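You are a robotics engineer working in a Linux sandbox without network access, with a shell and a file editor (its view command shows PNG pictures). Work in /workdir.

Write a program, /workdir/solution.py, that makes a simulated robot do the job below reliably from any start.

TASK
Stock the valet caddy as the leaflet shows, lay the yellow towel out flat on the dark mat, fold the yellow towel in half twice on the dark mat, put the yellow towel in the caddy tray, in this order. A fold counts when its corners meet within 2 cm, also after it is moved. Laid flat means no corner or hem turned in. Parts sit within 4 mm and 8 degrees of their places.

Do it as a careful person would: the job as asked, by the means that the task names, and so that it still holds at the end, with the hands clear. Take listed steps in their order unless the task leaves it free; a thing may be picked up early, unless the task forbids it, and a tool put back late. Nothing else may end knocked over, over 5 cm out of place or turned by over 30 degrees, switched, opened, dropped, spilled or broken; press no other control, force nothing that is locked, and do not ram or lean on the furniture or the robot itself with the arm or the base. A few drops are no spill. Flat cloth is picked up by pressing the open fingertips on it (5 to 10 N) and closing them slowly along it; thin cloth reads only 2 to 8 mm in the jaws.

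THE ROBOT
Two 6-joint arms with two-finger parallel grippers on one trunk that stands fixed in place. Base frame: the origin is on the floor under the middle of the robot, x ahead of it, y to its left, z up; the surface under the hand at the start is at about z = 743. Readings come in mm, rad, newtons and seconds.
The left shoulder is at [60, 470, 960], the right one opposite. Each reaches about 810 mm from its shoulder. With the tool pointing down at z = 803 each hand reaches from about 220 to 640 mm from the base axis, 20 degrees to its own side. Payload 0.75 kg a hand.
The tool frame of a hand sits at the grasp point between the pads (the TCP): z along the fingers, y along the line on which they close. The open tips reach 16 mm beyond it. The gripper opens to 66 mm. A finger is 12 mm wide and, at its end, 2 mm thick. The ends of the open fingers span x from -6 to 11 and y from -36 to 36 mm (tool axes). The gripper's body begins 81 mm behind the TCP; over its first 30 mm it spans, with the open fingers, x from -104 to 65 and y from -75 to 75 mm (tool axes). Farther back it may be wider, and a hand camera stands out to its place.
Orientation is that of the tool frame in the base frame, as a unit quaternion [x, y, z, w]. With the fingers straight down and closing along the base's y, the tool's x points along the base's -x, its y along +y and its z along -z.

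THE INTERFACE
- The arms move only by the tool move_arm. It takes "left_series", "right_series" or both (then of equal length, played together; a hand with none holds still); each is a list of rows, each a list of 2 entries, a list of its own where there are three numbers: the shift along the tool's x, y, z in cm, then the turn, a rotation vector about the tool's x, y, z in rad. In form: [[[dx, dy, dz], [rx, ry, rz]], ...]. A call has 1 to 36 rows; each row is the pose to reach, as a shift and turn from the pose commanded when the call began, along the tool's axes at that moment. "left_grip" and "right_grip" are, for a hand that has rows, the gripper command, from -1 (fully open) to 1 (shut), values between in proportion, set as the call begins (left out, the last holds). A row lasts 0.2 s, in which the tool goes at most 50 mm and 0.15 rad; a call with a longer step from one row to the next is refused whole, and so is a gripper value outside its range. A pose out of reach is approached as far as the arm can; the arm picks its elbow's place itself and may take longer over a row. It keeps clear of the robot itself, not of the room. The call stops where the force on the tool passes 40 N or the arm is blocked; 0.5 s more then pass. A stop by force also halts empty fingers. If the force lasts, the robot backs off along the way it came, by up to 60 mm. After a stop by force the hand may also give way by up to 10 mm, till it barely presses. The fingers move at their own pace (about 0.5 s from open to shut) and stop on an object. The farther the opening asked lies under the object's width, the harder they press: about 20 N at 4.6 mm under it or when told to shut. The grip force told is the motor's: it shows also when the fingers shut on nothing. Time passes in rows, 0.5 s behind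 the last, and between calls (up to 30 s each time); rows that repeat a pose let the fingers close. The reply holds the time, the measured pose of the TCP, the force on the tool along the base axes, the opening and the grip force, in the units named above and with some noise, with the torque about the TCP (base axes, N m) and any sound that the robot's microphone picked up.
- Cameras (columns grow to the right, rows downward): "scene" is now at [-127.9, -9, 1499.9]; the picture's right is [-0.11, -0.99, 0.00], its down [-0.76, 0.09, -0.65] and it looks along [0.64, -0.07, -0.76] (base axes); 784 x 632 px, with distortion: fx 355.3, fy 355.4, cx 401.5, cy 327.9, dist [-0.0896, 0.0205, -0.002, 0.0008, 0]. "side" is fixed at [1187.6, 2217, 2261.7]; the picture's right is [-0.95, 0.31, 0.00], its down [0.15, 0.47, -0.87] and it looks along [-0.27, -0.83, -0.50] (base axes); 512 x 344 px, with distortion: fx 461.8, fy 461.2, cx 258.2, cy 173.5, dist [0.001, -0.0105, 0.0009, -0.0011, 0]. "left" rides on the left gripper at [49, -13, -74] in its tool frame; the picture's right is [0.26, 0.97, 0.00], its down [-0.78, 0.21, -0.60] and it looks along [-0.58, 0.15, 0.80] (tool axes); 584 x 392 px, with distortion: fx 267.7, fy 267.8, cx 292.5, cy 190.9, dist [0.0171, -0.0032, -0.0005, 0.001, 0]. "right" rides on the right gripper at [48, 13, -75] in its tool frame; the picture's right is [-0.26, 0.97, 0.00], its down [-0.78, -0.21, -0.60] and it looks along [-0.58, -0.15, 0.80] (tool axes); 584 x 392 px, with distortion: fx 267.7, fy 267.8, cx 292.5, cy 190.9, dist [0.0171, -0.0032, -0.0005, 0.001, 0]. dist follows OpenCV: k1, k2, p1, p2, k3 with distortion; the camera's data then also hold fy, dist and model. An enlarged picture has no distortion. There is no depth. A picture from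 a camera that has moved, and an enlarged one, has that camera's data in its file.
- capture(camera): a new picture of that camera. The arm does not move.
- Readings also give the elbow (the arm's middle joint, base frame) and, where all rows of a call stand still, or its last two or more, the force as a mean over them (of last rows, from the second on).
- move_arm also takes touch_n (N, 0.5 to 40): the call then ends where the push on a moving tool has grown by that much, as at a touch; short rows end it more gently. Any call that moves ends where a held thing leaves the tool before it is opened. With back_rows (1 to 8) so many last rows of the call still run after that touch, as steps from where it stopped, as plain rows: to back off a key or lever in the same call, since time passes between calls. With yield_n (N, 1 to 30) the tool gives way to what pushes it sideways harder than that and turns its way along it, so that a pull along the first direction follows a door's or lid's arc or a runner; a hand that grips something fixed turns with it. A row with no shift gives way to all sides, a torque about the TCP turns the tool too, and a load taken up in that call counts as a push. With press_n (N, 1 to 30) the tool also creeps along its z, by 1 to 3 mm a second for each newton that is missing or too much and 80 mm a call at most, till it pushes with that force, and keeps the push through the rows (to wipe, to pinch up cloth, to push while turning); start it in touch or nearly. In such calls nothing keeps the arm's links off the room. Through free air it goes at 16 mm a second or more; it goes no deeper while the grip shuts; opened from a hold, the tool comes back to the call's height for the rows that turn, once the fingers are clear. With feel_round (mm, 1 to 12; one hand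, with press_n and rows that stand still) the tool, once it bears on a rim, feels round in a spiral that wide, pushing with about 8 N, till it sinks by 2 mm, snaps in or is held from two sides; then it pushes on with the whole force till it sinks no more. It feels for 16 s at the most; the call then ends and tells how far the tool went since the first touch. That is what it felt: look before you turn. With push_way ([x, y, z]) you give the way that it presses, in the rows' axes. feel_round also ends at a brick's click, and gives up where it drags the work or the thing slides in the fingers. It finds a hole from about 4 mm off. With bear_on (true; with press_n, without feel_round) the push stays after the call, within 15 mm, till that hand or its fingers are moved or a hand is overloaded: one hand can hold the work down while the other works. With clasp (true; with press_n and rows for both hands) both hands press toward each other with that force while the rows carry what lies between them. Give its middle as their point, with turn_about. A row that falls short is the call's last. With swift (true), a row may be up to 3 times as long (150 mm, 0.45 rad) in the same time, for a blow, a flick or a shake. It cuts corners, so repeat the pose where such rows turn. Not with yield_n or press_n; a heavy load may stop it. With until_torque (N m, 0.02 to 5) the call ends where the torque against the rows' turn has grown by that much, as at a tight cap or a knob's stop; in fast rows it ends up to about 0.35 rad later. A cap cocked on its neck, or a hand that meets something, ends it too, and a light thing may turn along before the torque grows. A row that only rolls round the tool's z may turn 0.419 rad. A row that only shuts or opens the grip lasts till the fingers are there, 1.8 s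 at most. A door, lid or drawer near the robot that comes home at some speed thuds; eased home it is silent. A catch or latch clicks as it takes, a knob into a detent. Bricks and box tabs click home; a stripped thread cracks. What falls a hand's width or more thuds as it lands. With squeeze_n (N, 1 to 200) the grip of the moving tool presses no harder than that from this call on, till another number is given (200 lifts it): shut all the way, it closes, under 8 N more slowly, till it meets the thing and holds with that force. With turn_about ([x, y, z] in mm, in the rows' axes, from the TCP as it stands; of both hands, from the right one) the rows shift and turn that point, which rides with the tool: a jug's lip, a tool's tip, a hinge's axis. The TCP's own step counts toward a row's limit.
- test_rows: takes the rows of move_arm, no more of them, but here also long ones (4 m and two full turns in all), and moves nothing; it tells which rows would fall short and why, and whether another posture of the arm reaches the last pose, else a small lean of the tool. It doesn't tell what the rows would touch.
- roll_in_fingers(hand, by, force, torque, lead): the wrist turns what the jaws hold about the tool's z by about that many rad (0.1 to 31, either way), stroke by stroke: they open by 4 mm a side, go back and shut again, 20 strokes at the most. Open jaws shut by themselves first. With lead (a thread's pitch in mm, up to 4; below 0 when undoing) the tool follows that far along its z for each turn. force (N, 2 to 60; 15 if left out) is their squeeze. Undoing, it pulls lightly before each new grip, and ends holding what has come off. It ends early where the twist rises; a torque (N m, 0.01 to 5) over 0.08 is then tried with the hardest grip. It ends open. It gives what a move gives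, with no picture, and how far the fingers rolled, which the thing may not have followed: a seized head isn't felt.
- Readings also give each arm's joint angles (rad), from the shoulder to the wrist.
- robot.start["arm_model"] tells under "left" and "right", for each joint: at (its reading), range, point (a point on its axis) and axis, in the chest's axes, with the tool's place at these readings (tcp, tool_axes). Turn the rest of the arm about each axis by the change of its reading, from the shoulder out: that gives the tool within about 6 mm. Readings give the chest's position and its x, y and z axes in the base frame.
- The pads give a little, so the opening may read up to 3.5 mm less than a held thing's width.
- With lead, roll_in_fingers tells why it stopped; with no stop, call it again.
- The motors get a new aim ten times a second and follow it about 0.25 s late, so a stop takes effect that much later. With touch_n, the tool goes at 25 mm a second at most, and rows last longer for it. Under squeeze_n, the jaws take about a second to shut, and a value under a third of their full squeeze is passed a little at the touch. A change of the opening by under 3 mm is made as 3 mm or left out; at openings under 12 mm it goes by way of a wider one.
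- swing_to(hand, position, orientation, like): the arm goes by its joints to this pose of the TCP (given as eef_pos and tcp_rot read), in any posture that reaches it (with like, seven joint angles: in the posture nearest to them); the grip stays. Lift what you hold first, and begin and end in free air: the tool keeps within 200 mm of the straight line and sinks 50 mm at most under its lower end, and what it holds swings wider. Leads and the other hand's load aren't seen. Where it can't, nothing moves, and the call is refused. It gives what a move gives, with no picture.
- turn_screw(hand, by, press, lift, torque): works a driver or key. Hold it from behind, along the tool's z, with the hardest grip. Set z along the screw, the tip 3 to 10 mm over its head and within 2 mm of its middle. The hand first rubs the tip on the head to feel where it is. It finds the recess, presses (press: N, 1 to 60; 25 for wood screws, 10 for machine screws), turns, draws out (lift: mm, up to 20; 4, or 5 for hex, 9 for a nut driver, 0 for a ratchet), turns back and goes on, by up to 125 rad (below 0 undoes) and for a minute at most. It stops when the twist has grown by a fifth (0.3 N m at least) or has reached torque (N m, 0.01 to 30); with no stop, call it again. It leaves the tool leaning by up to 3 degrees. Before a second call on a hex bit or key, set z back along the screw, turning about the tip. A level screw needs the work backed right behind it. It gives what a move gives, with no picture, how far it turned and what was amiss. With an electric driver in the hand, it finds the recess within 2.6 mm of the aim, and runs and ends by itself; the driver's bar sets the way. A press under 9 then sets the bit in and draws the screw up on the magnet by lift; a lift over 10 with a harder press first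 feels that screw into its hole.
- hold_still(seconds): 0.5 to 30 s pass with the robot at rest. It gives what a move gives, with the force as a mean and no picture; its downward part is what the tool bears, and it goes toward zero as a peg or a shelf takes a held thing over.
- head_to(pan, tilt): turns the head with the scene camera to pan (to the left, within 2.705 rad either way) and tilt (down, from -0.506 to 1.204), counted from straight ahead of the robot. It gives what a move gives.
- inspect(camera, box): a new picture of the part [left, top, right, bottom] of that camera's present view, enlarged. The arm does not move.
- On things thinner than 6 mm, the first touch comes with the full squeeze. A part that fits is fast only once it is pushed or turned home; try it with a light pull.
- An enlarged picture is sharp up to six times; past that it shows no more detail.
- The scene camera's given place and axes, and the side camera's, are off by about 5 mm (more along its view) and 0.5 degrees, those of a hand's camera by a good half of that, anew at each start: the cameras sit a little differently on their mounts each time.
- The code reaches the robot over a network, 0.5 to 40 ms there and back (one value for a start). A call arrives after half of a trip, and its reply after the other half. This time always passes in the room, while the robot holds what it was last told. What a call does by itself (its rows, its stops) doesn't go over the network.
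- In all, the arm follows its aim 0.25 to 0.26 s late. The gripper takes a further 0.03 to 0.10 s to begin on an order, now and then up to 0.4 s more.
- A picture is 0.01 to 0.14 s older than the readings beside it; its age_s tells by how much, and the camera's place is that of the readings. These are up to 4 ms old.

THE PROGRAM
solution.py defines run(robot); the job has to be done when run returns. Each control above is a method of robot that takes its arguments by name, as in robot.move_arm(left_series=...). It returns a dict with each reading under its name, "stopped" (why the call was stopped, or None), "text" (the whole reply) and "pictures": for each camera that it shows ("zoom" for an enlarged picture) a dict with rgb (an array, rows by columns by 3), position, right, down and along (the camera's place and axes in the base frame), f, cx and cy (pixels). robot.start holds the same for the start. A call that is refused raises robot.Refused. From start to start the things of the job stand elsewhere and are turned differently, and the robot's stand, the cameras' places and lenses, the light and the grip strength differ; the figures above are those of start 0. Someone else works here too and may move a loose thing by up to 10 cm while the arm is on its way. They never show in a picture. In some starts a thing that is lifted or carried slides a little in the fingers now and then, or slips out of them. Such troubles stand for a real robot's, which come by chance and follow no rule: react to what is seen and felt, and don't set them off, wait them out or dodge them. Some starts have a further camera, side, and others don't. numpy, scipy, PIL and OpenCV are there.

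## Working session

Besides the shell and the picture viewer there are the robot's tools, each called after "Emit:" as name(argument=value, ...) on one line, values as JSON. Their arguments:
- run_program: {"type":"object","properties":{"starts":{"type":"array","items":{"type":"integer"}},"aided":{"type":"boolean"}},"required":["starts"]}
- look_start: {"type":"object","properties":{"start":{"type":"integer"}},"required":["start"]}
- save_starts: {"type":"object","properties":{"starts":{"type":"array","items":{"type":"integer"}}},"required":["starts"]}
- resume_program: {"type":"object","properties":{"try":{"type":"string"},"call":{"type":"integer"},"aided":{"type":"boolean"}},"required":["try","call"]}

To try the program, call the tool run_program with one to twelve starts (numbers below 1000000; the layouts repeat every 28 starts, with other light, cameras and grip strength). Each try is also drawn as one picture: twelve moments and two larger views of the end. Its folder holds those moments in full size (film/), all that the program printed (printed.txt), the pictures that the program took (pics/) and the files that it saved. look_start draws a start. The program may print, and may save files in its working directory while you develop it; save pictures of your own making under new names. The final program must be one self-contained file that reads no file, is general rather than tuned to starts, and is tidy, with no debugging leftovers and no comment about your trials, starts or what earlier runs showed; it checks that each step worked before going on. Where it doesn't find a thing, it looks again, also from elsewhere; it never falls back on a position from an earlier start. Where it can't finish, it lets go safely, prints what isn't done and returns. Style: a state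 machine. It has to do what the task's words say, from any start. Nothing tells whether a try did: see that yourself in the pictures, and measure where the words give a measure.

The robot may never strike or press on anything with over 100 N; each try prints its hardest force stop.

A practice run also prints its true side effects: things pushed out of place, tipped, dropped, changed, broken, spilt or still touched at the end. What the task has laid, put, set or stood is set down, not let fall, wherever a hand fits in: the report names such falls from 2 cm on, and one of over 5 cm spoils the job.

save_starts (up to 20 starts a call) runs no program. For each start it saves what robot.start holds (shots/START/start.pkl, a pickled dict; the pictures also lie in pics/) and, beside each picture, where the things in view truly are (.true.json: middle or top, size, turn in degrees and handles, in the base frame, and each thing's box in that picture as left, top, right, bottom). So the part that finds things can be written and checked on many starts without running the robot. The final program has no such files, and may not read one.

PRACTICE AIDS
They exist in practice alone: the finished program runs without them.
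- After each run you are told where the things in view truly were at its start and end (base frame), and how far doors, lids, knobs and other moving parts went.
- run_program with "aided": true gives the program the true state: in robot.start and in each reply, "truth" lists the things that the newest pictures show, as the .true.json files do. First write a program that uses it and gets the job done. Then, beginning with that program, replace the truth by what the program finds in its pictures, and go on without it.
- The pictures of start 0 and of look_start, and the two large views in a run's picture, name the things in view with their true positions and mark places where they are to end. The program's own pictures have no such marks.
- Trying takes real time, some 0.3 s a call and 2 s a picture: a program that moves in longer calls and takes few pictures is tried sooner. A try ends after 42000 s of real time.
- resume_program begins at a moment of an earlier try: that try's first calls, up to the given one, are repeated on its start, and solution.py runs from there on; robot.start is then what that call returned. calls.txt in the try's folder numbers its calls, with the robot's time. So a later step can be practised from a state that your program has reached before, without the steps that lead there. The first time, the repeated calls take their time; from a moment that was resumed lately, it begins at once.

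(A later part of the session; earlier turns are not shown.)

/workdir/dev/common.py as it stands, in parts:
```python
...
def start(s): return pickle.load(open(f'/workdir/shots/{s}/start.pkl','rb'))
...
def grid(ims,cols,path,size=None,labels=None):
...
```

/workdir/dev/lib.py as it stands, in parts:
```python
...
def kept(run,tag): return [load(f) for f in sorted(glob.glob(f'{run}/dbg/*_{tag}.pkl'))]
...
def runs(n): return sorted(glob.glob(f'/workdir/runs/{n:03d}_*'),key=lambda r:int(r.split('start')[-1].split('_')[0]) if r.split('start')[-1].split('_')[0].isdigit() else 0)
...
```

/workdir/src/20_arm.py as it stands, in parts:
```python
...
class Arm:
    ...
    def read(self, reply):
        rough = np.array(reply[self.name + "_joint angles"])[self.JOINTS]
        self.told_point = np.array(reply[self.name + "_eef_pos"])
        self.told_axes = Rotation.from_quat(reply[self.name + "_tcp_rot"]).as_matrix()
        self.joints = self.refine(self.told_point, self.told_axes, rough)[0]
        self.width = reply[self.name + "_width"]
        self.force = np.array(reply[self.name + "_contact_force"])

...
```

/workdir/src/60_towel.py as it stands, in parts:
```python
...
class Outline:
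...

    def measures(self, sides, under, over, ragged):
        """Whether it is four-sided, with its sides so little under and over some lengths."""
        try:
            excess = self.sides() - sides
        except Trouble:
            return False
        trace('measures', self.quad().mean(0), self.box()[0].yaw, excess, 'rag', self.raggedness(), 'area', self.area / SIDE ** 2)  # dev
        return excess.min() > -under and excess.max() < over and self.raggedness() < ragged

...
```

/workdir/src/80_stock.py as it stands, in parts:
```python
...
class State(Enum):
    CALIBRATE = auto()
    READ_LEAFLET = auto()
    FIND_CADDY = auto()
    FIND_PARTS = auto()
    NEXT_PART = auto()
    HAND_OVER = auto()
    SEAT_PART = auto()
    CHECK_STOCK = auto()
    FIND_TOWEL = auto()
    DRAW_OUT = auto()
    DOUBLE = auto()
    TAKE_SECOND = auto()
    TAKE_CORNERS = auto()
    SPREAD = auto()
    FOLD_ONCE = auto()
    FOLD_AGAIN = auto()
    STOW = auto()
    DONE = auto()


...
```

```bash
cd /workdir && cat > dev/tl.py <<'E'
"""tl.py RUN start... : short towel log"""
import sys,re,glob
run=sys.argv[1]; starts=sys.argv[2:] or sorted((d.split('start')[1] for d in glob.glob(f'/workdir/runs/{run}_start*')),key=int)
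for s in starts:
    L=open(f'/workdir/runs/{run}_start{s}/log.txt').read().split('\n')
    i=next((k for k,l in enumerate(L) if '== FIND_TOWEL' in l),None)
    if i is None: continue
    print('=====',s,[l for l in L if '] cal ' in l][0].split('cal ')[1].split(' ')[0] if any('] cal ' in l for l in L) else ''); out=[]
    for l in L[i:]:
        m=re.match(r'\[(\d+) (\d+)s \d+r\] (.*)',l)
        if not m: continue
        t=m[3].strip(); t=re.sub(r'(\d)\.0+(?=[,\] ]|$)',r'\1',t)
        if t.startswith('=='): out.append(f'\n{m[1]}:{t[3:]}' if 'FIND_TOWEL' in t or 'FOLD' in t or 'STOW' in t else f'{m[1]}:{t[3:]}')
        elif t.startswith('TOWEL scan'): out.append('open'+t.split('open')[1].split(' {')[0]+' z'+str([int(float(x)) for x in re.findall(r',([\d.]+)\]',t.split(' open')[0])]).replace(' ',''))
        elif t.startswith('measures'): out.append('M'+t.split(' ',2)[2])
        elif re.match('VARIANT|FOLD|TRAY|TROUBLE|CRASH',t) or 'force' in t and '!' in t: out.append(t[:150])
    print(' '.join(out).lstrip('\n'))
E
python3 dev/tl.py 044
```

```text
===== 1 [433.0,-54.7]
340:FIND_TOWEL open 0.24 top 809 z[741,749,774,743] M0.47 [-66.7,-93,-234.5,-161.8] rag 50.36 area 0.25 347:DRAW_OUT VARIANT 3 360:DOUBLE 387:TAKE_SECOND 400:SPREAD 
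415:FIND_TOWEL open 0.98 top 759 z[753,754,752,759] M-0.03 [5.7,-4.5,-14.2,-1.2] rag 18.74 area 1.02 421:TAKE_CORNERS 439:SPREAD 
455:FIND_TOWEL open 0.98 top 762 z[753,754,754,762] M-0.04 [1.2,-3.4,-12.7,0.5] rag 19.81 area 1.02 461:TAKE_CORNERS 479:SPREAD 
494:FIND_TOWEL open 0.97 top 758 z[753,754,755,758] M-0.02 [-8.3,-1.2,-14.9,0.5] rag 19.02 area 1.01 M-0.02 [-8.3,-1.2,-14.9,0.5] rag 19.02 area 1.01 
500:FOLD_ONCE TROUBLE a move ended early: out of reach
===== 4 [433.4,-112.5]
357:FIND_TOWEL open 0.31 top 801 z[741,762,769,741] M0.15 [-104.2,-141,-139.8,-136.8] rag 37.30 area 0.33 362:DRAW_OUT VARIANT 3 375:DOUBLE 400:TAKE_SECOND 413:SPREAD 
428:FIND_TOWEL open 0.94 top 760 z[747,744,744,744] M-0.02 [-11,1.4,-10.7,-1.4] rag 15.25 area 1.01 437:TAKE_CORNERS 455:SPREAD 
470:FIND_TOWEL open 0.99 top 755 z[749,744,744,744] M0.02 [-6.9,0.8,-1.5,-2] rag 8.68 area 1.03 483:TAKE_CORNERS 501:SPREAD 
517:FIND_TOWEL open 0.96 top 757 z[747,744,744,744] M-0 [-12,1.8,-13.9,3.6] rag 10.43 area 1.02 M-0 [-12,1.8,-13.9,3.6] rag 10.43 area 1.02 
527:FOLD_ONCE FOLD1 [303,308,13,19,310,316] M0.07 [8.9,-0.1,1.9,-6.8] rag 12.03 area 0.53 
560:FOLD_AGAIN FOLD2 [49,34,33,22,55,51] M-0.05 [29.6,0.8,-11.8,-1] rag 17.46 area 0.28 
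598:STOW TRAY [[-92.1,10],[-75.7,48],[-83.4,23.7],[-172.5,-43.5]] [42,35,104,38,138,112] M-0.38 [12.2,-31.8,135.1,-18.4] rag 42.41 area 0.27
===== 7 [481.6,-114.9]
347:FIND_TOWEL open 0.34 top 791 z[741,758,747,741] M0.20 [-91.9,-138.1,-140.3,-126.8] rag 42.03 area 0.34 352:DRAW_OUT VARIANT 0 365:DOUBLE 396:TAKE_SECOND 410:SPREAD 
430:FIND_TOWEL open 0.97 top 761 z[753,761,745,741] M0.05 [4.1,5.5,-20.6,-11.8] rag 12.15 area 1 436:TAKE_CORNERS 454:SPREAD 
472:FIND_TOWEL open 0.97 top 757 z[755,745,746,744] M0.02 [-2.1,-2.4,-14.4,-5.8] rag 7.52 area 1 488:TAKE_CORNERS 506:SPREAD 
523:FIND_TOWEL open 0.97 top 756 z[754,746,744,744] M0 [-10.2,0.4,-16.2,-1.1] rag 8.98 area 1 M0 [-10.2,0.4,-16.2,-1.1] rag 8.98 area 1 
539:FOLD_ONCE FOLD1 [313,318,8,5,312,316] M0.03 [2.95,-0.51,0.33,-3.14] rag 8.95 area 0.53 
572:FOLD_AGAIN ! move_arm stopped in row 1 (right hand): the force on the tool passed its limit at 51 N (the readings are from after the stop); the commanded pose is FOLD2 [25,30,7,11,20,25] M-0.05 [5.8,10.6,-3,-7.1] rag 13.21 area 0.27 
619:STOW TRAY [[-62.7,101.8],[-72.1,56.5],[-74.8,85.1],[-80.4,96.8]] [46,21,19,29,41,13] M-0.11 [-11.4,-4,-42,-0.7] rag 22.97 area 0.21
===== 11 [431.8,40.3]
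346:FIND_TOWEL open 0.27 top 800 z[748,741,791,741] M0.03 [-104.6,-185.1,-129.4,-159.4] rag 31.93 area 0.28 353:DRAW_OUT VARIANT 3 366:DOUBLE 391:TAKE_SECOND 405:SPREAD 
420:FIND_TOWEL open 0.96 top 756 z[747,752,744,744] M0 [-11.9,1.4,-10.7,-4.2] rag 8.83 area 1.01 
426:FOLD_ONCE FOLD1 [304,332,24,29,287,315] M0.01 [16,-0.9,4.1,-5.2] rag 17.01 area 0.54 
461:FOLD_AGAIN FOLD2 [107,67,25,44,90,48] M0.19 [18.8,28.5,-7.8,-5.3] rag 25.42 area 0.28 
500:STOW TRAY [[93.4,-61.2],[35.7,-24],[60,-42.9],[95,-72.2]] [71,40,11,32,78,47] M-0.06 [-4.3,-26.5,21.5,-1.3] rag 12.36 area 0.25
===== 16 [425.4,40.6]
363:FIND_TOWEL open 0.28 top 793 z[741,742,744,741] M-0.33 [-176.2,-165.9,-32.7,-153] rag 44.87 area 0.29 370:DRAW_OUT VARIANT 3 383:DOUBLE 412:TAKE_SECOND 425:SPREAD 
440:FIND_TOWEL open 0.94 top 758 z[744,758,744,744] M0 [-9.5,0.4,-17,-5.7] rag 6.50 area 1 446:TAKE_CORNERS 464:SPREAD 
481:FIND_TOWEL open 0.95 top 760 z[744,760,748,744] M-0.03 [-5.5,1.7,-29.2,-0.9] rag 14.31 area 0.99 493:TAKE_CORNERS 511:SPREAD 
527:FIND_TOWEL open 0.90 top 760 z[744,749,746,751] M-0.06 [-26.8,-6.9,-35.2,-3] rag 9.99 area 0.93 M-0.06 [-26.8,-6.9,-35.2,-3] rag 9.99 area 0.93 537:TAKE_CORNERS 555:SPREAD 
570:FIND_TOWEL open 0.94 top 757 z[744,755,746,753] M-0.01 [-14.1,-1.2,-21.9,-2.8] rag 13.28 area 0.99 M-0.01 [-14.1,-1.2,-21.9,-2.8] rag 13.28 area 0.99 
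576:FOLD_ONCE FOLD1 [306,331,27,38,281,306] M0.01 [21.1,-14.1,5.6,7.7] rag 23.27 area 0.54 
609:FOLD_AGAIN ! move_arm stopped in row 1 (right hand): the force on the tool passed its limit at 48 N (the readings are from after the stop); the commanded pose is FOLD2 [85,30,26,55,75,26] M0.02 [34.7,-3.4,-3,23.1] rag 32.45 area 0.30 
647:STOW TRAY [[103.4,-64.8],[37.5,-34.9],[86,-58.7],[93.2,-49.5]] [73,19,21,54,61,19] M0.08 [-0,-11.5,13.2,-12.1] rag 21.62 area 0.26
===== 22 [386.8,43.3]
375:FIND_TOWEL open 0.23 top 794 z[742,754,775,742] M-0.40 [-195.7,-160.7,-65.1,-184.5] rag 33.09 area 0.23 380:DRAW_OUT VARIANT 1 393:DOUBLE 425:TAKE_SECOND TROUBLE the fingers did not catch the towel 
445:FIND_TOWEL open 0.31 top 802 z[750,744,744,744] M0.23 [-29.1,-193.8,-102,-163.7] rag 37.95 area 0.33 451:DRAW_OUT VARIANT 1 465:DOUBLE 494:TAKE_SECOND 507:SPREAD 
524:FIND_TOWEL open 0.53 top 776 z[761,744,746,766] M0.45 [-276.6,-12.9,37.9,5.6] rag 34.16 area 0.55 532:DRAW_OUT VARIANT 1 545:DOUBLE 572:TAKE_SECOND 585:SPREAD 
601:FIND_TOWEL open 0.97 top 757 z[744,750,746,745] M-0 [6.7,2.9,-17,-3.5] rag 6.54 area 1.02 615:TAKE_CORNERS 635:SPREAD 
651:FIND_TOWEL open 0.97 top 758 z[744,758,747,745] M-0.01 [-4.7,-3.8,-6.5,-1.8] rag 8.26 area 1.02 M-0.01 [-4.7,-3.8,-6.5,-1.8] rag 8.26 area 1.02 
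659:FOLD_ONCE TROUBLE a move ended early: out of reach
===== 25 [434.9,43.7]
375:FIND_TOWEL open 0.29 top 789 z[741,741,753,741] M-0.57 [-77.1,-179.4,-109.2,-161.6] rag 36.41 area 0.30 380:DRAW_OUT VARIANT 1 393:DOUBLE ! move_arm stopped in row 6 (right hand): the force on the tool passed its limit at 40 N (the readings are from after the stop); the commanded pose is 419:TAKE_SECOND 433:SPREAD 
447:FIND_TOWEL open 0.93 top 759 z[749,753,743,744] M-0.02 [-16.8,-12,-16.5,-3.8] rag 14.05 area 0.96 457:TAKE_CORNERS TROUBLE the fingers did not catch the towel 
486:FIND_TOWEL open 0.37 top 787 z[744,747,745,744] M-0.19 [-77.5,-154.9,-62.9,-121.2] rag 45.68 area 0.38 492:DRAW_OUT VARIANT 1 506:DOUBLE 537:TAKE_SECOND 551:SPREAD 
566:FIND_TOWEL open 0.91 top 760 z[748,752,747,757] M0.09 [-48.6,-2.1,-5.3,-6.2] rag 14.59 area 0.94 581:TAKE_CORNERS 605:SPREAD 
621:FIND_TOWEL open 0.92 top 766 z[745,752,744,757] M0.13 [-47.2,2.3,4.4,-2.3] rag 17.69 area 0.97 M0.13 [-47.2,2.3,4.4,-2.3] rag 17.69 area 0.97 627:TAKE_CORNERS 648:SPREAD 
665:FIND_TOWEL
===== 26 [435.6,36.0]
352:FIND_TOWEL open 0.29 top 788 z[741,741,767,742] M0.22 [-117.1,-139.2,-125.7,-108.4] rag 53.51 area 0.30 359:DRAW_OUT VARIANT 3 372:DOUBLE TROUBLE the fingers did not catch the towel 
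390:FIND_TOWEL open 0.27 top 789 z[756,744,751,744] M-0.41 [-162.8,-101.4,-109.7,-220.2] rag 37.91 area 0.28 395:DRAW_OUT VARIANT 3 409:DOUBLE TROUBLE the fingers did not catch the towel 
430:FIND_TOWEL open 0.26 top 786 z[754,744,760,744] M-0.64 [-111.8,-109.8,-193.6,-161] rag 33.66 area 0.28 435:DRAW_OUT VARIANT 3 448:DOUBLE 481:TAKE_SECOND 495:SPREAD 
509:FIND_TOWEL open 0.75 top 767 z[752,741,754,744] M0.08 [24.8,9.6,22.2,-183.5] rag 63.62 area 0.78 517:TAKE_CORNERS TROUBLE a move ended early: out of reach 
518:FIND_TOWEL open 0.75 top 767 z[752,741,754,744] M0.09 [25.8,9.2,22.4,-186.8] rag 65.44 area 0.78 529:TAKE_CORNERS TROUBLE a move ended early: out of reach 
530:FIND_TOWEL
```

```bash
cd /workdir/dev && cat vout.py vclose.py lib.py | head -90; ls ../runs/044_start7/dbg | tail -45 | tr '\n' ' '
```

```text
from lib import *
def ortho(views,low,n,z=744.5):
    g=at(plan_grid(low,low+n,1.0),z); tot=np.zeros(g.shape); W=np.zeros(g.shape[:2])
    for v in views:
        r=g-v.origin; st=-unit(r)[...,2]; w=v.sees(g)*(st>0.6)*(400*st/length(r))**12
        tot+=w[...,None]*v.sample(v.rgb,g); W+=w
    return (tot/(W[...,None]+1e-30)).astype(np.uint8)
def draw(views,around,tr=None,n=520,marks=True):
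    o=Outline(views,np.array(around,float)); 
    c=(o.border.min(0)+o.border.max(0))/2 if len(o.border) else np.array(around[:2],float)
    low=np.round(c)-n//2; im=np.ascontiguousarray(ortho(views,low,n)[::-1,::-1])
    px=lambda p:(int(round(n-1-(p[1]-low[1]))),int(round(n-1-(p[0]-low[0]))))
    if marks and len(o.border):
        for p in o.border[::4]: cv2.circle(im,px(p),0,(255,0,0),-1)
        for k in o.corners()[:6]:
            for w,r in zip(k.ways,k.runs): cv2.line(im,px(k.point),px(k.point+w*20),(0,0,255),1)
            cv2.putText(im,'%.1f'%k.flaw,px(k.point-k.inward*22+[-5,12]),0,0.5,(0,255,255),1,cv2.LINE_AA)
    if tr is not None:
        for i,p in enumerate(tr['yellow towel']['own_corners']): cv2.circle(im,px(p),4,(255,0,255),1); cv2.putText(im,'%d:%d'%(i,p[2]-743),px(np.array(p)+[8,-8,0]),0,0.4,(255,255,255),1,cv2.LINE_AA)
    return im,o
if __name__=='__main__':
    n=int(sys.argv[1]); cols=int(sys.argv[2]); sz=int(sys.argv[3]); sel=sys.argv[4].split(',') if len(sys.argv)>4 and sys.argv[4]!='all' else None; which=list(map(int,sys.argv[5].split(','))) if len(sys.argv)>5 else None
    ims=[];lab=[]
    for r in runs(n):
        s=r.split('start')[-1]
        if sel and s not in sel: continue
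        ks=kept(r,'scan')
        for i,k in enumerate(ks):
            if which and i not in which and i-len(ks) not in which: continue
            im,o=draw(k['obj'],k['around'],k['truth'] if 'yellow towel' in k['truth'] else None); ims.append(im); lab.append(f"{s} #{i} n{k['n']} v{len(k['obj'])} a{o.area/SIDE**2:.2f}")
    grid(ims,cols,'/workdir/view/a.png',size=(sz,sz),labels=lab)
"""vclose.py cols w h run:tag ..."""
from vout import *
cols,w,h=map(int,sys.argv[1:4]); ims=[];lab=[]
for a in sys.argv[4:]:
    n,t,*sel=a.split(':')
    for r in runs(int(n)):
        ks=kept(r,t)
        if sel: ks=[ks[int(i)] for i in sel[0].split(',') if int(i)<len(ks)]
        for k in ks: ims.append(k['obj'].rgb); lab.append(r.split('/')[-1].replace('_start','/')+t+str(k['n']))
grid(ims,cols,'/workdir/view/a.png',size=(w,h),labels=lab)
"""offline access to the program's code and to kept data"""
import glob,pickle,sys,os,json
import numpy as np, cv2
sys.path.insert(0,'/workdir/dev')
from common import truth,start,loadpic,grid
np.set_printoptions(linewidth=200,suppress=True,precision=2)
def trace(*a): pass
def keep(*a,**k): pass
for _f in sorted(glob.glob('/workdir/src/*.py')): exec(compile(open(_f).read(),_f,'exec'),globals())
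def unpack(o):
    if isinstance(o,tuple) and len(o)==2 and isinstance(o[0],str):
        if o[0]=='View':
            v=View.__new__(View); v.__dict__.update(o[1]); v.rgb=cv2.imdecode(v.rgb,1); v.free=cv2.imdecode(v.free,0)>0; return v
        if o[0] in('Frame','Place'): return globals()[o[0]](**o[1])
    if isinstance(o,list): return [unpack(x) for x in o]
    if isinstance(o,dict): return {k:unpack(x) for k,x in o.items()}
    return o
def load(f): return unpack(pickle.load(open(f,'rb')))
def kept(run,tag): return [load(f) for f in sorted(glob.glob(f'{run}/dbg/*_{tag}.pkl'))]
def calls(run):
    out=[]; f=open(run+'/calls.pkl','rb')
    while True:
        try: out.append(pickle.load(f))
        except Exception: return out
def runs(n): return sorted(glob.glob(f'/workdir/runs/{n:03d}_*'),key=lambda r:int(r.split('start')[-1].split('_')[0]) if r.split('start')[-1].split('_')[0].isdigit() else 0)
class FakeRobot:
    def __init__(s,st): s.start=st
036_held.pkl 037_held.pkl 038_hover.pkl 039_held.pkl 040_held.pkl 041_hover.pkl 042_held.pkl 043_held.pkl 044_hover.pkl 045_held.pkl 046_held.pkl 047_stock.pkl 048_scan.pkl 049_jaws.pkl 050_scan.pkl 051_jaws.pkl 052_jaws.pkl 053_jaws.pkl 054_scan.pkl 055_jaws.pkl 056_jaws.pkl 057_jaws.pkl 058_jaws.pkl 059_jaws.pkl 060_scan.pkl 061_jaws.pkl 062_jaws.pkl 063_scan.pkl 064_jaws.pkl 065_jaws.pkl 066_scan.pkl 067_jaws.pkl 068_jaws.pkl 069_scan.pkl 070_edge.pkl 071_jaws.pkl 072_jaws.pkl 073_jaws.pkl 074_jaws.pkl 075_p_hangf2.pkl 076_scan.pkl 077_stack.pkl 078_jaws.pkl 079_p_hang3.pkl 080_scan.pkl 
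```

```bash
cd /workdir/dev && python3 vout.py 044 5 380 1,4,7,16 1,2,3,4,5
```

```text
(no output)
```

View /workdir/view/a.png

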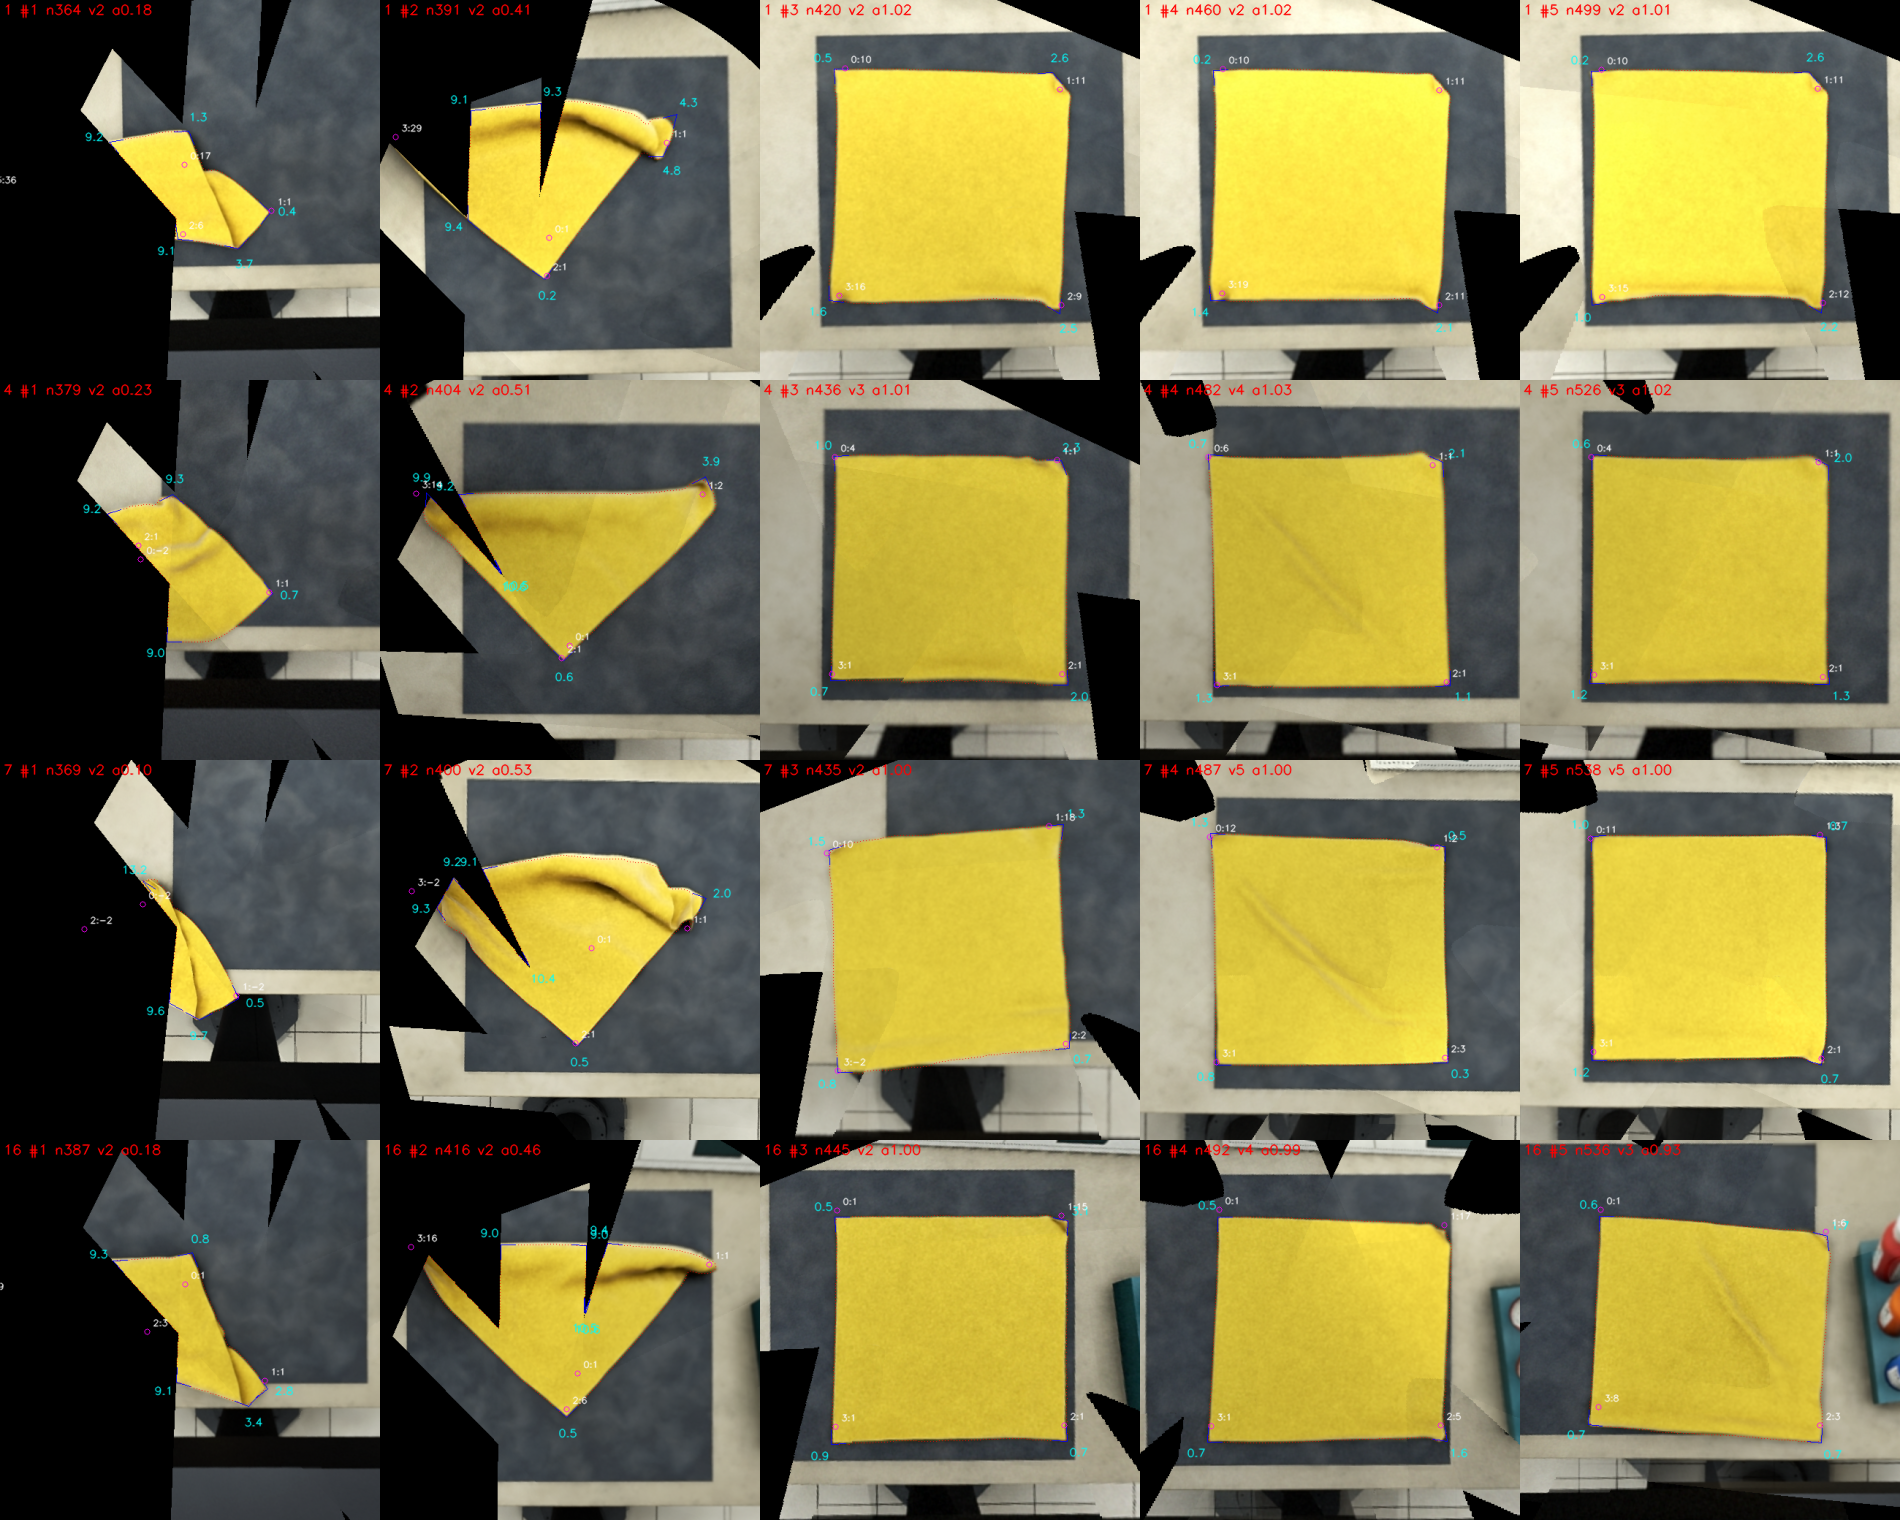

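```bash
cd /workdir/dev && python3 vout.py 044 4 440 4,7,11,16 -4,-3,-2,-1; for s in 4 7 11 16; do echo == $s; awk '/== FOLD_ONCE/{p=1} p' ../runs/044_start$s/log.txt | grep -E "TOWEL|pinched|quad" | sed -E 's/\[([0-9]+) [0-9]+s [0-9]+r\]/\1/; s/([0-9])\.0([],])/\1\2/g; s/ \{\}//' | cut -c1-130; done
```

```text
== 4
527 quad [[570.3,84],[262.3,85.7],[263.2,-236.1],[569.3,-239.6]]
534   pinched [416.3,61.4,744.3] 2.50
543   pinched [417.3,-213.6,745.1] 2.20
551 TOWEL hangf1 [[265,67,770],[569,49,790],[573,32,772],[259,59,777]] open 0.10 top 924.00
560 TOWEL fold1 [[256,-41,766],[558,-40,745],[563,-25,755],[248,-44,756]] open 0.49 top 766.00
577   pinched [410.7,-45.8,746.9] 7.40
580   pinched [417,-165.5,751.4] 5.90
584 TOWEL hangf2 [[210,-7,818],[320,-48,803],[334,-49,804],[214,-35,786]] open 0.14 top 935.00
594 TOWEL fold2 [[316,-25,770],[355,-41,746],[343,-23,749],[302,-52,758]] open 0.26 top 773.00
613   pinched [448.2,-105.6,747] 11.80
617 TOWEL hang3 [[406,-52,786],[430,-73,795],[418,-85,789],[390,-77,771]] open 0.09 top 949.00
630 TOWEL tray [[319,-533,780],[358,-519,777],[335,-530,749],[225,-511,741]] open 0.26 top 785.00
== 7
539 quad [[620.9,84],[311.1,84],[317.3,-236.4],[621.1,-234.9]]
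547   pinched [464,60.8,745.5] 2.40
556   pinched [467.2,-211.8,744.7] 2.20
563 TOWEL hangf1 [[302,75,776],[613,66,775],[616,52,771],[303,59,777]] open 0.10 top 924.00
572 TOWEL fold1 [[296,-32,762],[608,-14,750],[613,-16,751],[297,-32,754]] open 0.50 top 762.00
597 TOWEL peeled [[302,-31,761],[608,-14,750],[613,-16,751],[297,-32,754]] open 0.50 top 761.00
598   pinched [451.8,-29,748.4] 3.60
601   pinched [456.8,-159,751.8] 2.60
605 TOWEL hangf2 [[224,-43,778],[264,-34,773],[259,-20,770],[231,-41,774]] open 0.09 top 929.00
615 TOWEL fold2 [[322,-38,765],[326,-23,745],[320,-14,747],[319,-35,760]] open 0.26 top 773.00
632   pinched [449.2,-96.6,747.4] 2.90
636 TOWEL hang3 [[376,-16,821],[429,-46,799],[422,-28,797],[388,-20,799]] open 0.10 top 953.00
647 TOWEL tray [[519,-418,749],[473,-414,747],[501,-408,745],[512,-401,745]] open 0.21 top 780.00
== 11
426 quad [[572.1,154.2],[264.1,162.5],[263.3,-158.9],[572.6,-161.5]]
433   pinched [422.7,132.1,745.8] 2.50
442   pinched [418.4,-137.1,744.7] 2.20
450 TOWEL hangf1 [[247,91,782],[550,79,773],[576,69,769],[264,86,762]] open 0.09 top 923.00
461 TOWEL fold1 [[241,-6,748],[545,-1,762],[573,3,755],[258,9,756]] open 0.51 top 762.00
479   pinched [410.9,-15.9,746.7] 11.50
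482   pinched [404.7,-127,751.2] 5.00
486 TOWEL hangf2 [[206,-45,769],[308,0,816],[306,0,784],[199,-20,788]] open 0.12 top 935.00
496 TOWEL fold2 [[310,-38,748],[400,19,744],[357,9,744],[318,-16,757]] open 0.27 top 777.00
513   pinched [454.2,-63.1,746.8] 2.80
517 TOWEL hang3 [[363,-20,800],[455,-18,843],[428,-31,812],[377,2,791]] open 0.09 top 960.00
531 TOWEL tray [[514,-540,765],[455,-505,745],[480,-523,752],[516,-551,763]] open 0.25 top 778.00
== 16
576 quad [[562.2,180],[256.2,181.8],[251.2,-137],[549.3,-136.9]]
583   pinched [413.3,156.9,744.9] 2.30
592   pinched [401.4,-110.9,744.7] 2.30
600 TOWEL hangf1 [[248,90,773],[555,81,754],[580,71,785],[268,85,775]] open 0.09 top 924.00
609 TOWEL fold1 [[244,1,747],[549,21,756],[575,-5,748],[269,-6,755]] open 0.52 top 759.00
626   pinched [403.2,-16.4,744.4] 4.80
629   pinched [400.6,-129.9,751.3] 8.10
633 TOWEL hangf2 [[226,18,799],[276,38,827],[278,7,788],[224,1,809]] open 0.12 top 936.00
643 TOWEL fold2 [[316,6,744],[395,36,747],[345,13,744],[335,-8,755]] open 0.27 top 767.00
660   pinched [449.7,-55.9,746.7] 3.20
664 TOWEL hang3 [[396,7,794],[471,-13,837],[430,-25,804],[397,-12,801]] open 0.08 top 959.00
678 TOWEL tray [[505,-505,753],[436,-483,745],[487,-501,749],[493,-491,764]] open 0.24 top 779.00
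```

View /workdir/view/a.png

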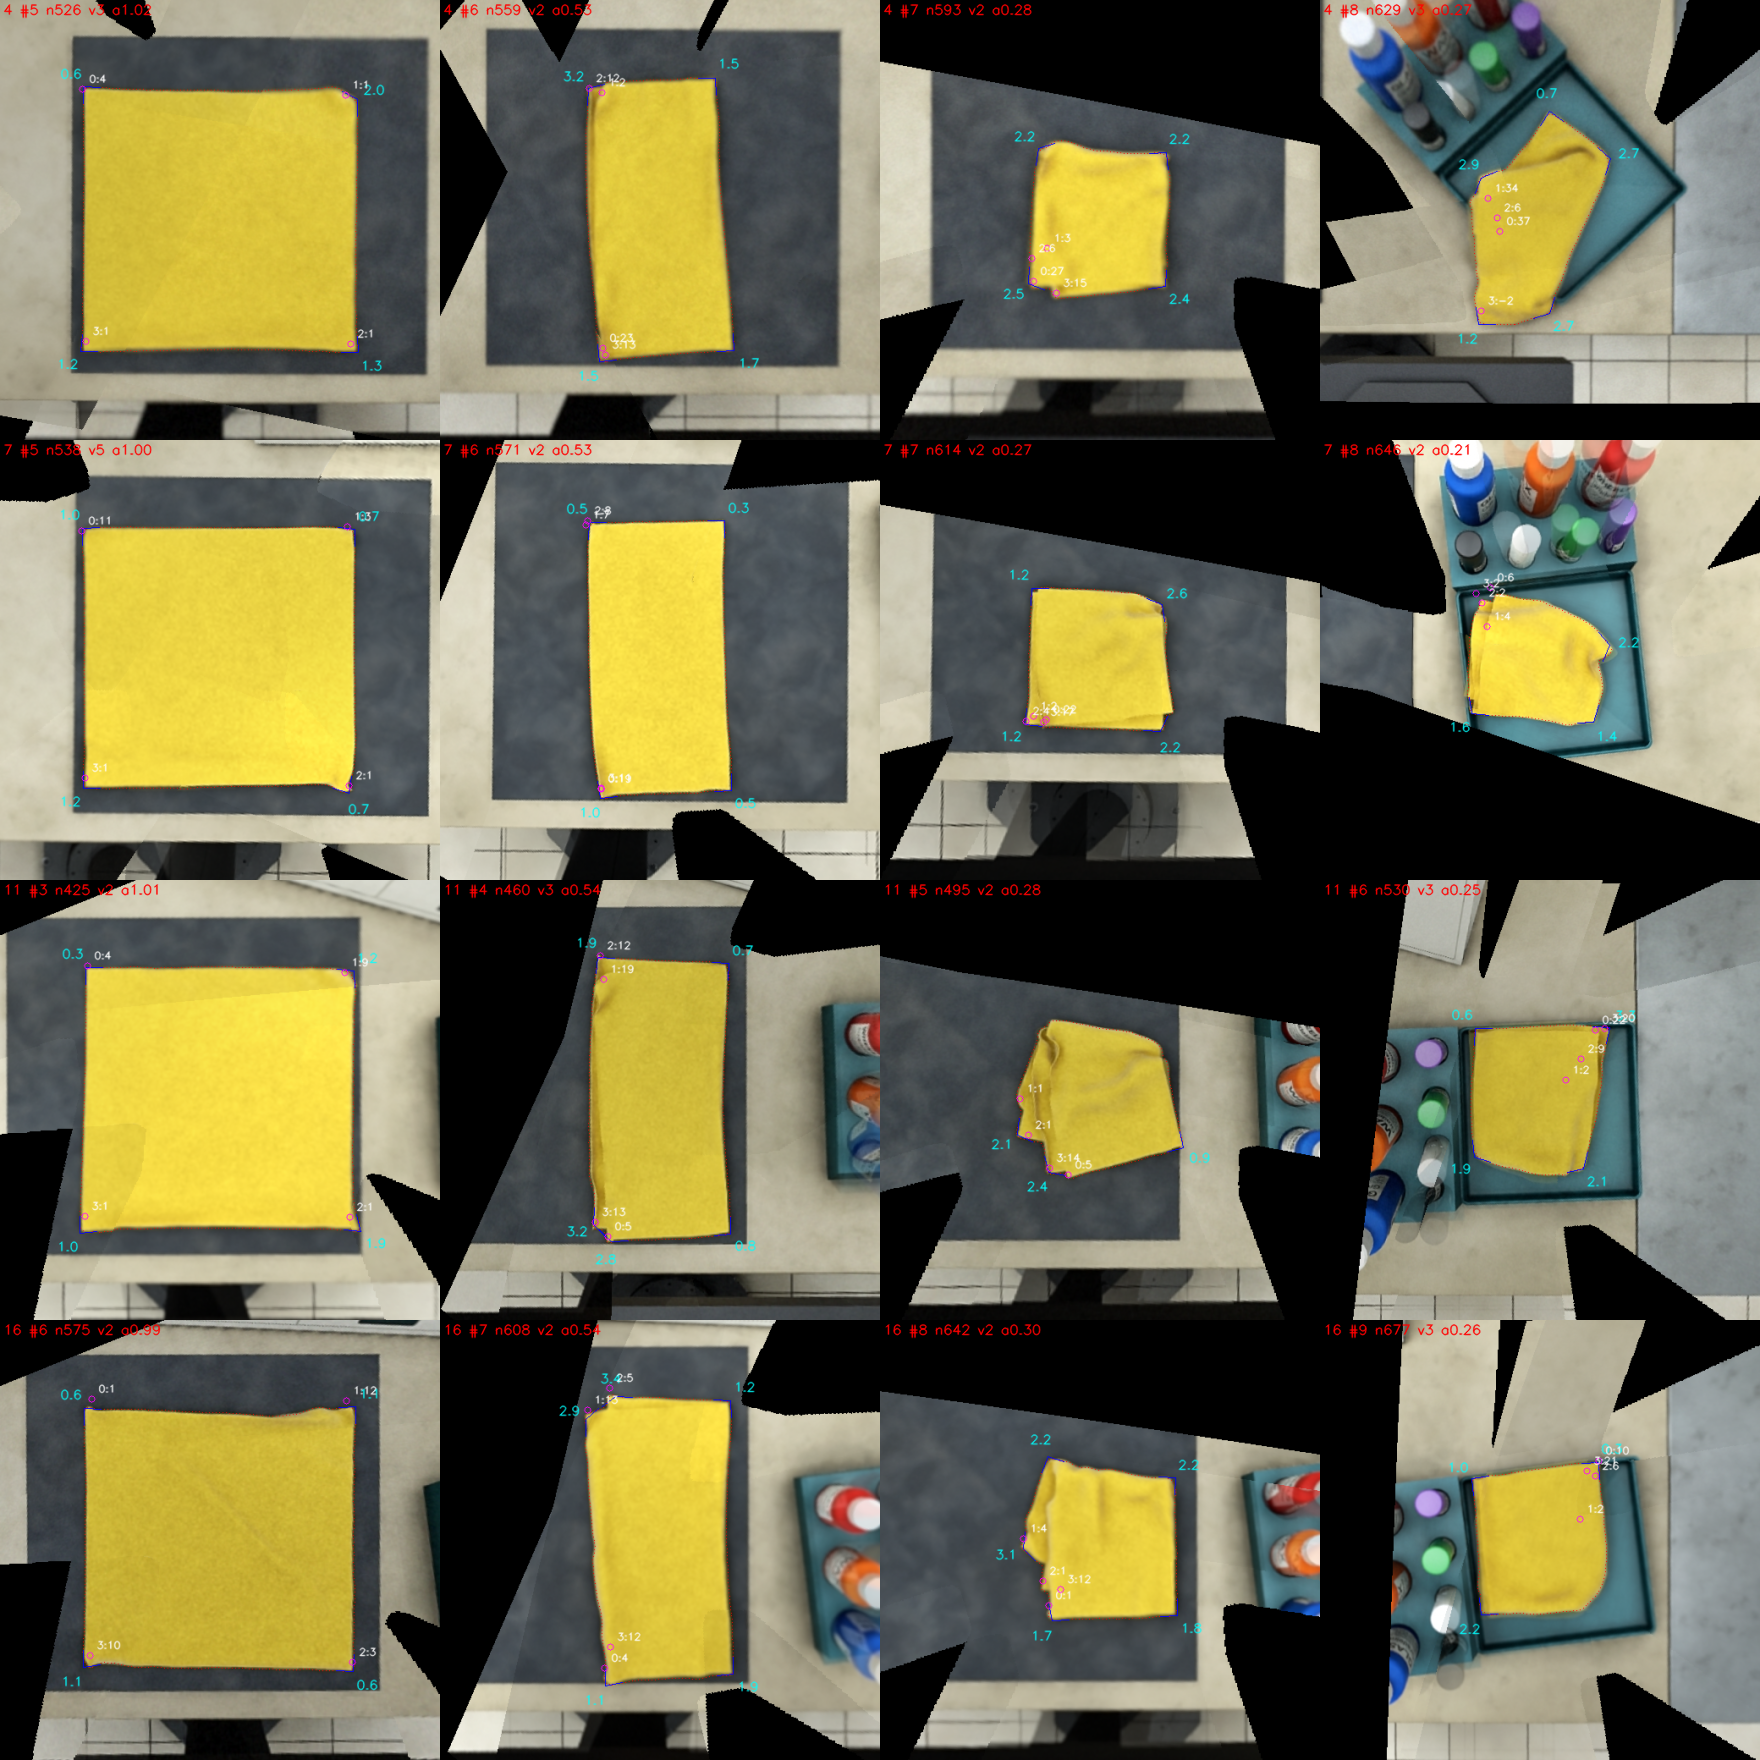

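```bash
cd /workdir/dev && python3 -c "import mujoco" 2>&1 | tail -1; nproc; for s in 1 4 7 11 16; do echo == $s; awk '/== TAKE_SECOND/{p=1} /== FOLD_ONCE/{p=0} p' ../runs/044_start$s/log.txt | grep -E "TOWEL (hang2|laid2|scan)|pinched|brush" | head -14 | sed -E 's/\[([0-9]+) [0-9]+s [0-9]+r\]/\1/; s/([0-9])\.0([],])/\1\2/g; s/ \{\}//; s/TOWEL//' | cut -c1-130; done; cat > vj.py <<'E'
"""vj.py cols w h run start:tag:idx,.. ..."""
from vout import *
cols,w,h=map(int,sys.argv[1:4]); ims=[];lab=[]; n=int(sys.argv[4])
for a in sys.argv[5:]:
    s,t,*sel=a.split(':')
    for r in runs(n):
        if s!='all' and r.split('start')[-1] not in s.split(','): continue
        ks=[k for tt in t.split(',') for k in kept(r,tt)]; ks.sort(key=lambda k:k['n'])
        if sel and '-' in sel[0][1:] and ',' not in sel[0]: lo,hi=map(int,sel[0].split('-')); ks=[k for k in ks if lo<=k['n']<=hi]
        elif sel: ks=[ks[int(i)] for i in sel[0].split(',') if -len(ks)<=int(i)<len(ks)]
        for k in ks: ims.append(k['obj'].rgb); lab.append(r.split('start')[-1]+' '+str(k['n']))
grid(ims,cols,'/workdir/view/a.png',size=(w,h),labels=lab)
E
python3 vj.py 5 360 360 44 4:jaws:400-460 7:jaws:436-470 7:edge,stack,p_hangf2,p_hang3 4:edge,stack,p_hangf2,p_hang3 11:edge,stack
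```

```text
2
== 1
398   pinched [369.8,2.9,744.3] 2.00
409  hang2 [[582,98,761],[637,-184,792],[616,-184,1061],[619,109,1064]] open 0.10 top 1072.00
411  laid2 [[585,118,753],[556,-176,754],[284,-178,763],[291,107,766]] open 0.93 top 766.00
412   brush from [283.7,109.5,751.5] [285.1,-148.5,751.2]
414   brush to [243.3,145.4,751] [241.3,-186.5,748.7]
421  scan [[585,118,753],[556,-176,754],[261,-178,752],[274,126,759]] open 0.98 top 759.00
428   pinched [290.2,110.8,744.7] 2.00
437   pinched [288.5,-153.6,744.6] 2.40
449  hang2 [[611,102,750],[624,-186,788],[607,-182,1073],[612,111,1060]] open 0.08 top 1073.00
451  laid2 [[585,122,752],[555,-173,754],[283,-167,777],[294,111,773]] open 0.92 top 777.00
452   brush from [288,116.5,748.7] [283.1,-153.1,749.5]
454   brush to [247.3,151.7,751.8] [241.4,-187.1,749]
461  scan [[584,123,753],[555,-173,754],[261,-173,754],[277,124,762]] open 0.98 top 762.00
468   pinched [296.3,108.9,744.3] 3.10
== 4
411   pinched [345.2,-34.3,745.7] 2.50
422  hang2 [[627,79,769],[636,-216,775],[619,-229,1047],[625,80,1040]] open 0.10 top 1067.00
424  laid2 [[572,82,747],[572,-220,744],[280,-232,757],[277,85,755]] open 0.93 top 768.00
425   brush from [279.9,57.1,748.9] [280.9,-210.2,747.9]
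427   brush to [239.5,90.9,752.9] [240.8,-243.8,752.3]
437  scan [[568,81,747],[564,-223,744],[271,-230,744],[271,85,744]] open 0.94 top 760.00
444   pinched [548.5,51.1,750.1] 1.90
453   pinched [545.3,-208.3,745.1] 9.00
464  hang2 [[195,78,1069],[208,-226,1066],[232,-239,778],[239,72,765]] open 0.10 top 1079.00
466  laid2 [[532,75,757],[539,-223,746],[241,-235,744],[231,82,741]] open 0.97 top 759.00
467   brush from [530.3,58.8,748.2] [534.4,-209,753.9]
469   brush to [575.3,85.5,748] [572.3,-239,743.9]
483  scan [[564,105,749],[553,-202,744],[256,-221,744],[252,93,744]] open 0.99 top 755.00
490   pinched [274.7,69,744.3] 2.50
== 7
408   pinched [363.5,-58.8,746.2] 2.00
418  hang2 [[620,165,783],[647,-129,761],[609,-145,1011],[609,159,999]] open 0.07 top 1043.00
420  laid2 [[548,170,753],[580,-135,758],[292,-149,767],[276,157,741]] open 0.89 top 778.00
436  scan [[539,176,753],[576,-128,761],[278,-151,745],[241,161,741]] open 0.97 top 761.00
443   pinched [526.5,146,742.5] 7.80
452   pinched [549.9,-116.1,747.2] 2.00
466  hang2 [[244,86,1082],[247,-224,1075],[241,-247,791],[246,65,768]] open 0.06 top 1084.00
468  laid2 [[577,92,757],[585,-219,753],[311,-240,745],[294,76,744]] open 0.93 top 763.00
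469   brush from [582.6,64.3,749.4] [580.6,-218.6,747.6]
471   brush to [626.1,99.1,747.5] [624.8,-259.8,747.1]
488  scan [[628,103,755],[614,-208,745],[326,-219,746],[320,94,744]] open 0.97 top 757.00
495   pinched [342.6,62.6,745.6] 2.40
504   pinched [343,-195.5,744.8] 2.40
517  hang2 [[677,82,774],[670,-229,774],[653,-229,1052],[645,79,1042]] open 0.09 top 1068.00
== 11
403   pinched [343.3,45,745.4] 2.00
414  hang2 [[623,149,772],[626,-143,775],[623,-159,1052],[619,152,1047]] open 0.06 top 1073.00
416  laid2 [[577,152,747],[569,-150,752],[289,-161,757],[278,157,754]] open 0.91 top 768.00
417   brush from [281.8,131.5,748.8] [284,-128,748.6]
419   brush to [241.1,167.4,751.1] [241,-163.9,751.6]
426  scan [[574,154,747],[566,-150,752],[277,-156,744],[278,157,744]] open 0.96 top 756.00
== 16
423   pinched [353.2,37.3,745.5] 2.10
434  hang2 [[610,167,783],[628,-133,771],[623,-156,1047],[620,156,1059]] open 0.06 top 1083.00
436  laid2 [[574,156,744],[564,-150,758],[287,-155,759],[274,161,749]] open 0.93 top 769.00
437   brush from [271.1,137.1,748.7] [276.7,-123.6,748.8]
439   brush to [230.1,172.6,751.7] [235,-159.7,750.1]
446  scan [[569,158,744],[562,-149,758],[275,-153,744],[273,160,744]] open 0.94 top 758.00
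453   pinched [272.9,137.3,744.2] 2.10
462   pinched [281.1,-123.9,744.6] 11.50
475  hang2 [[616,159,786],[624,-140,785],[627,-144,1047],[617,160,1062]] open 0.08 top 1083.00
477  laid2 [[579,147,744],[557,-160,760],[288,-144,750],[281,161,750]] open 0.92 top 766.00
478   brush from [277.2,141.2,748.3] [280,-132.8,751.1]
480   brush to [234.6,177.3,751.6] [238.1,-171.4,752.2]
493  scan [[576,149,744],[555,-159,760],[281,-154,748],[280,160,744]] open 0.95 top 760.00
500   pinched [281.5,135.6,744.5] 10.60
```

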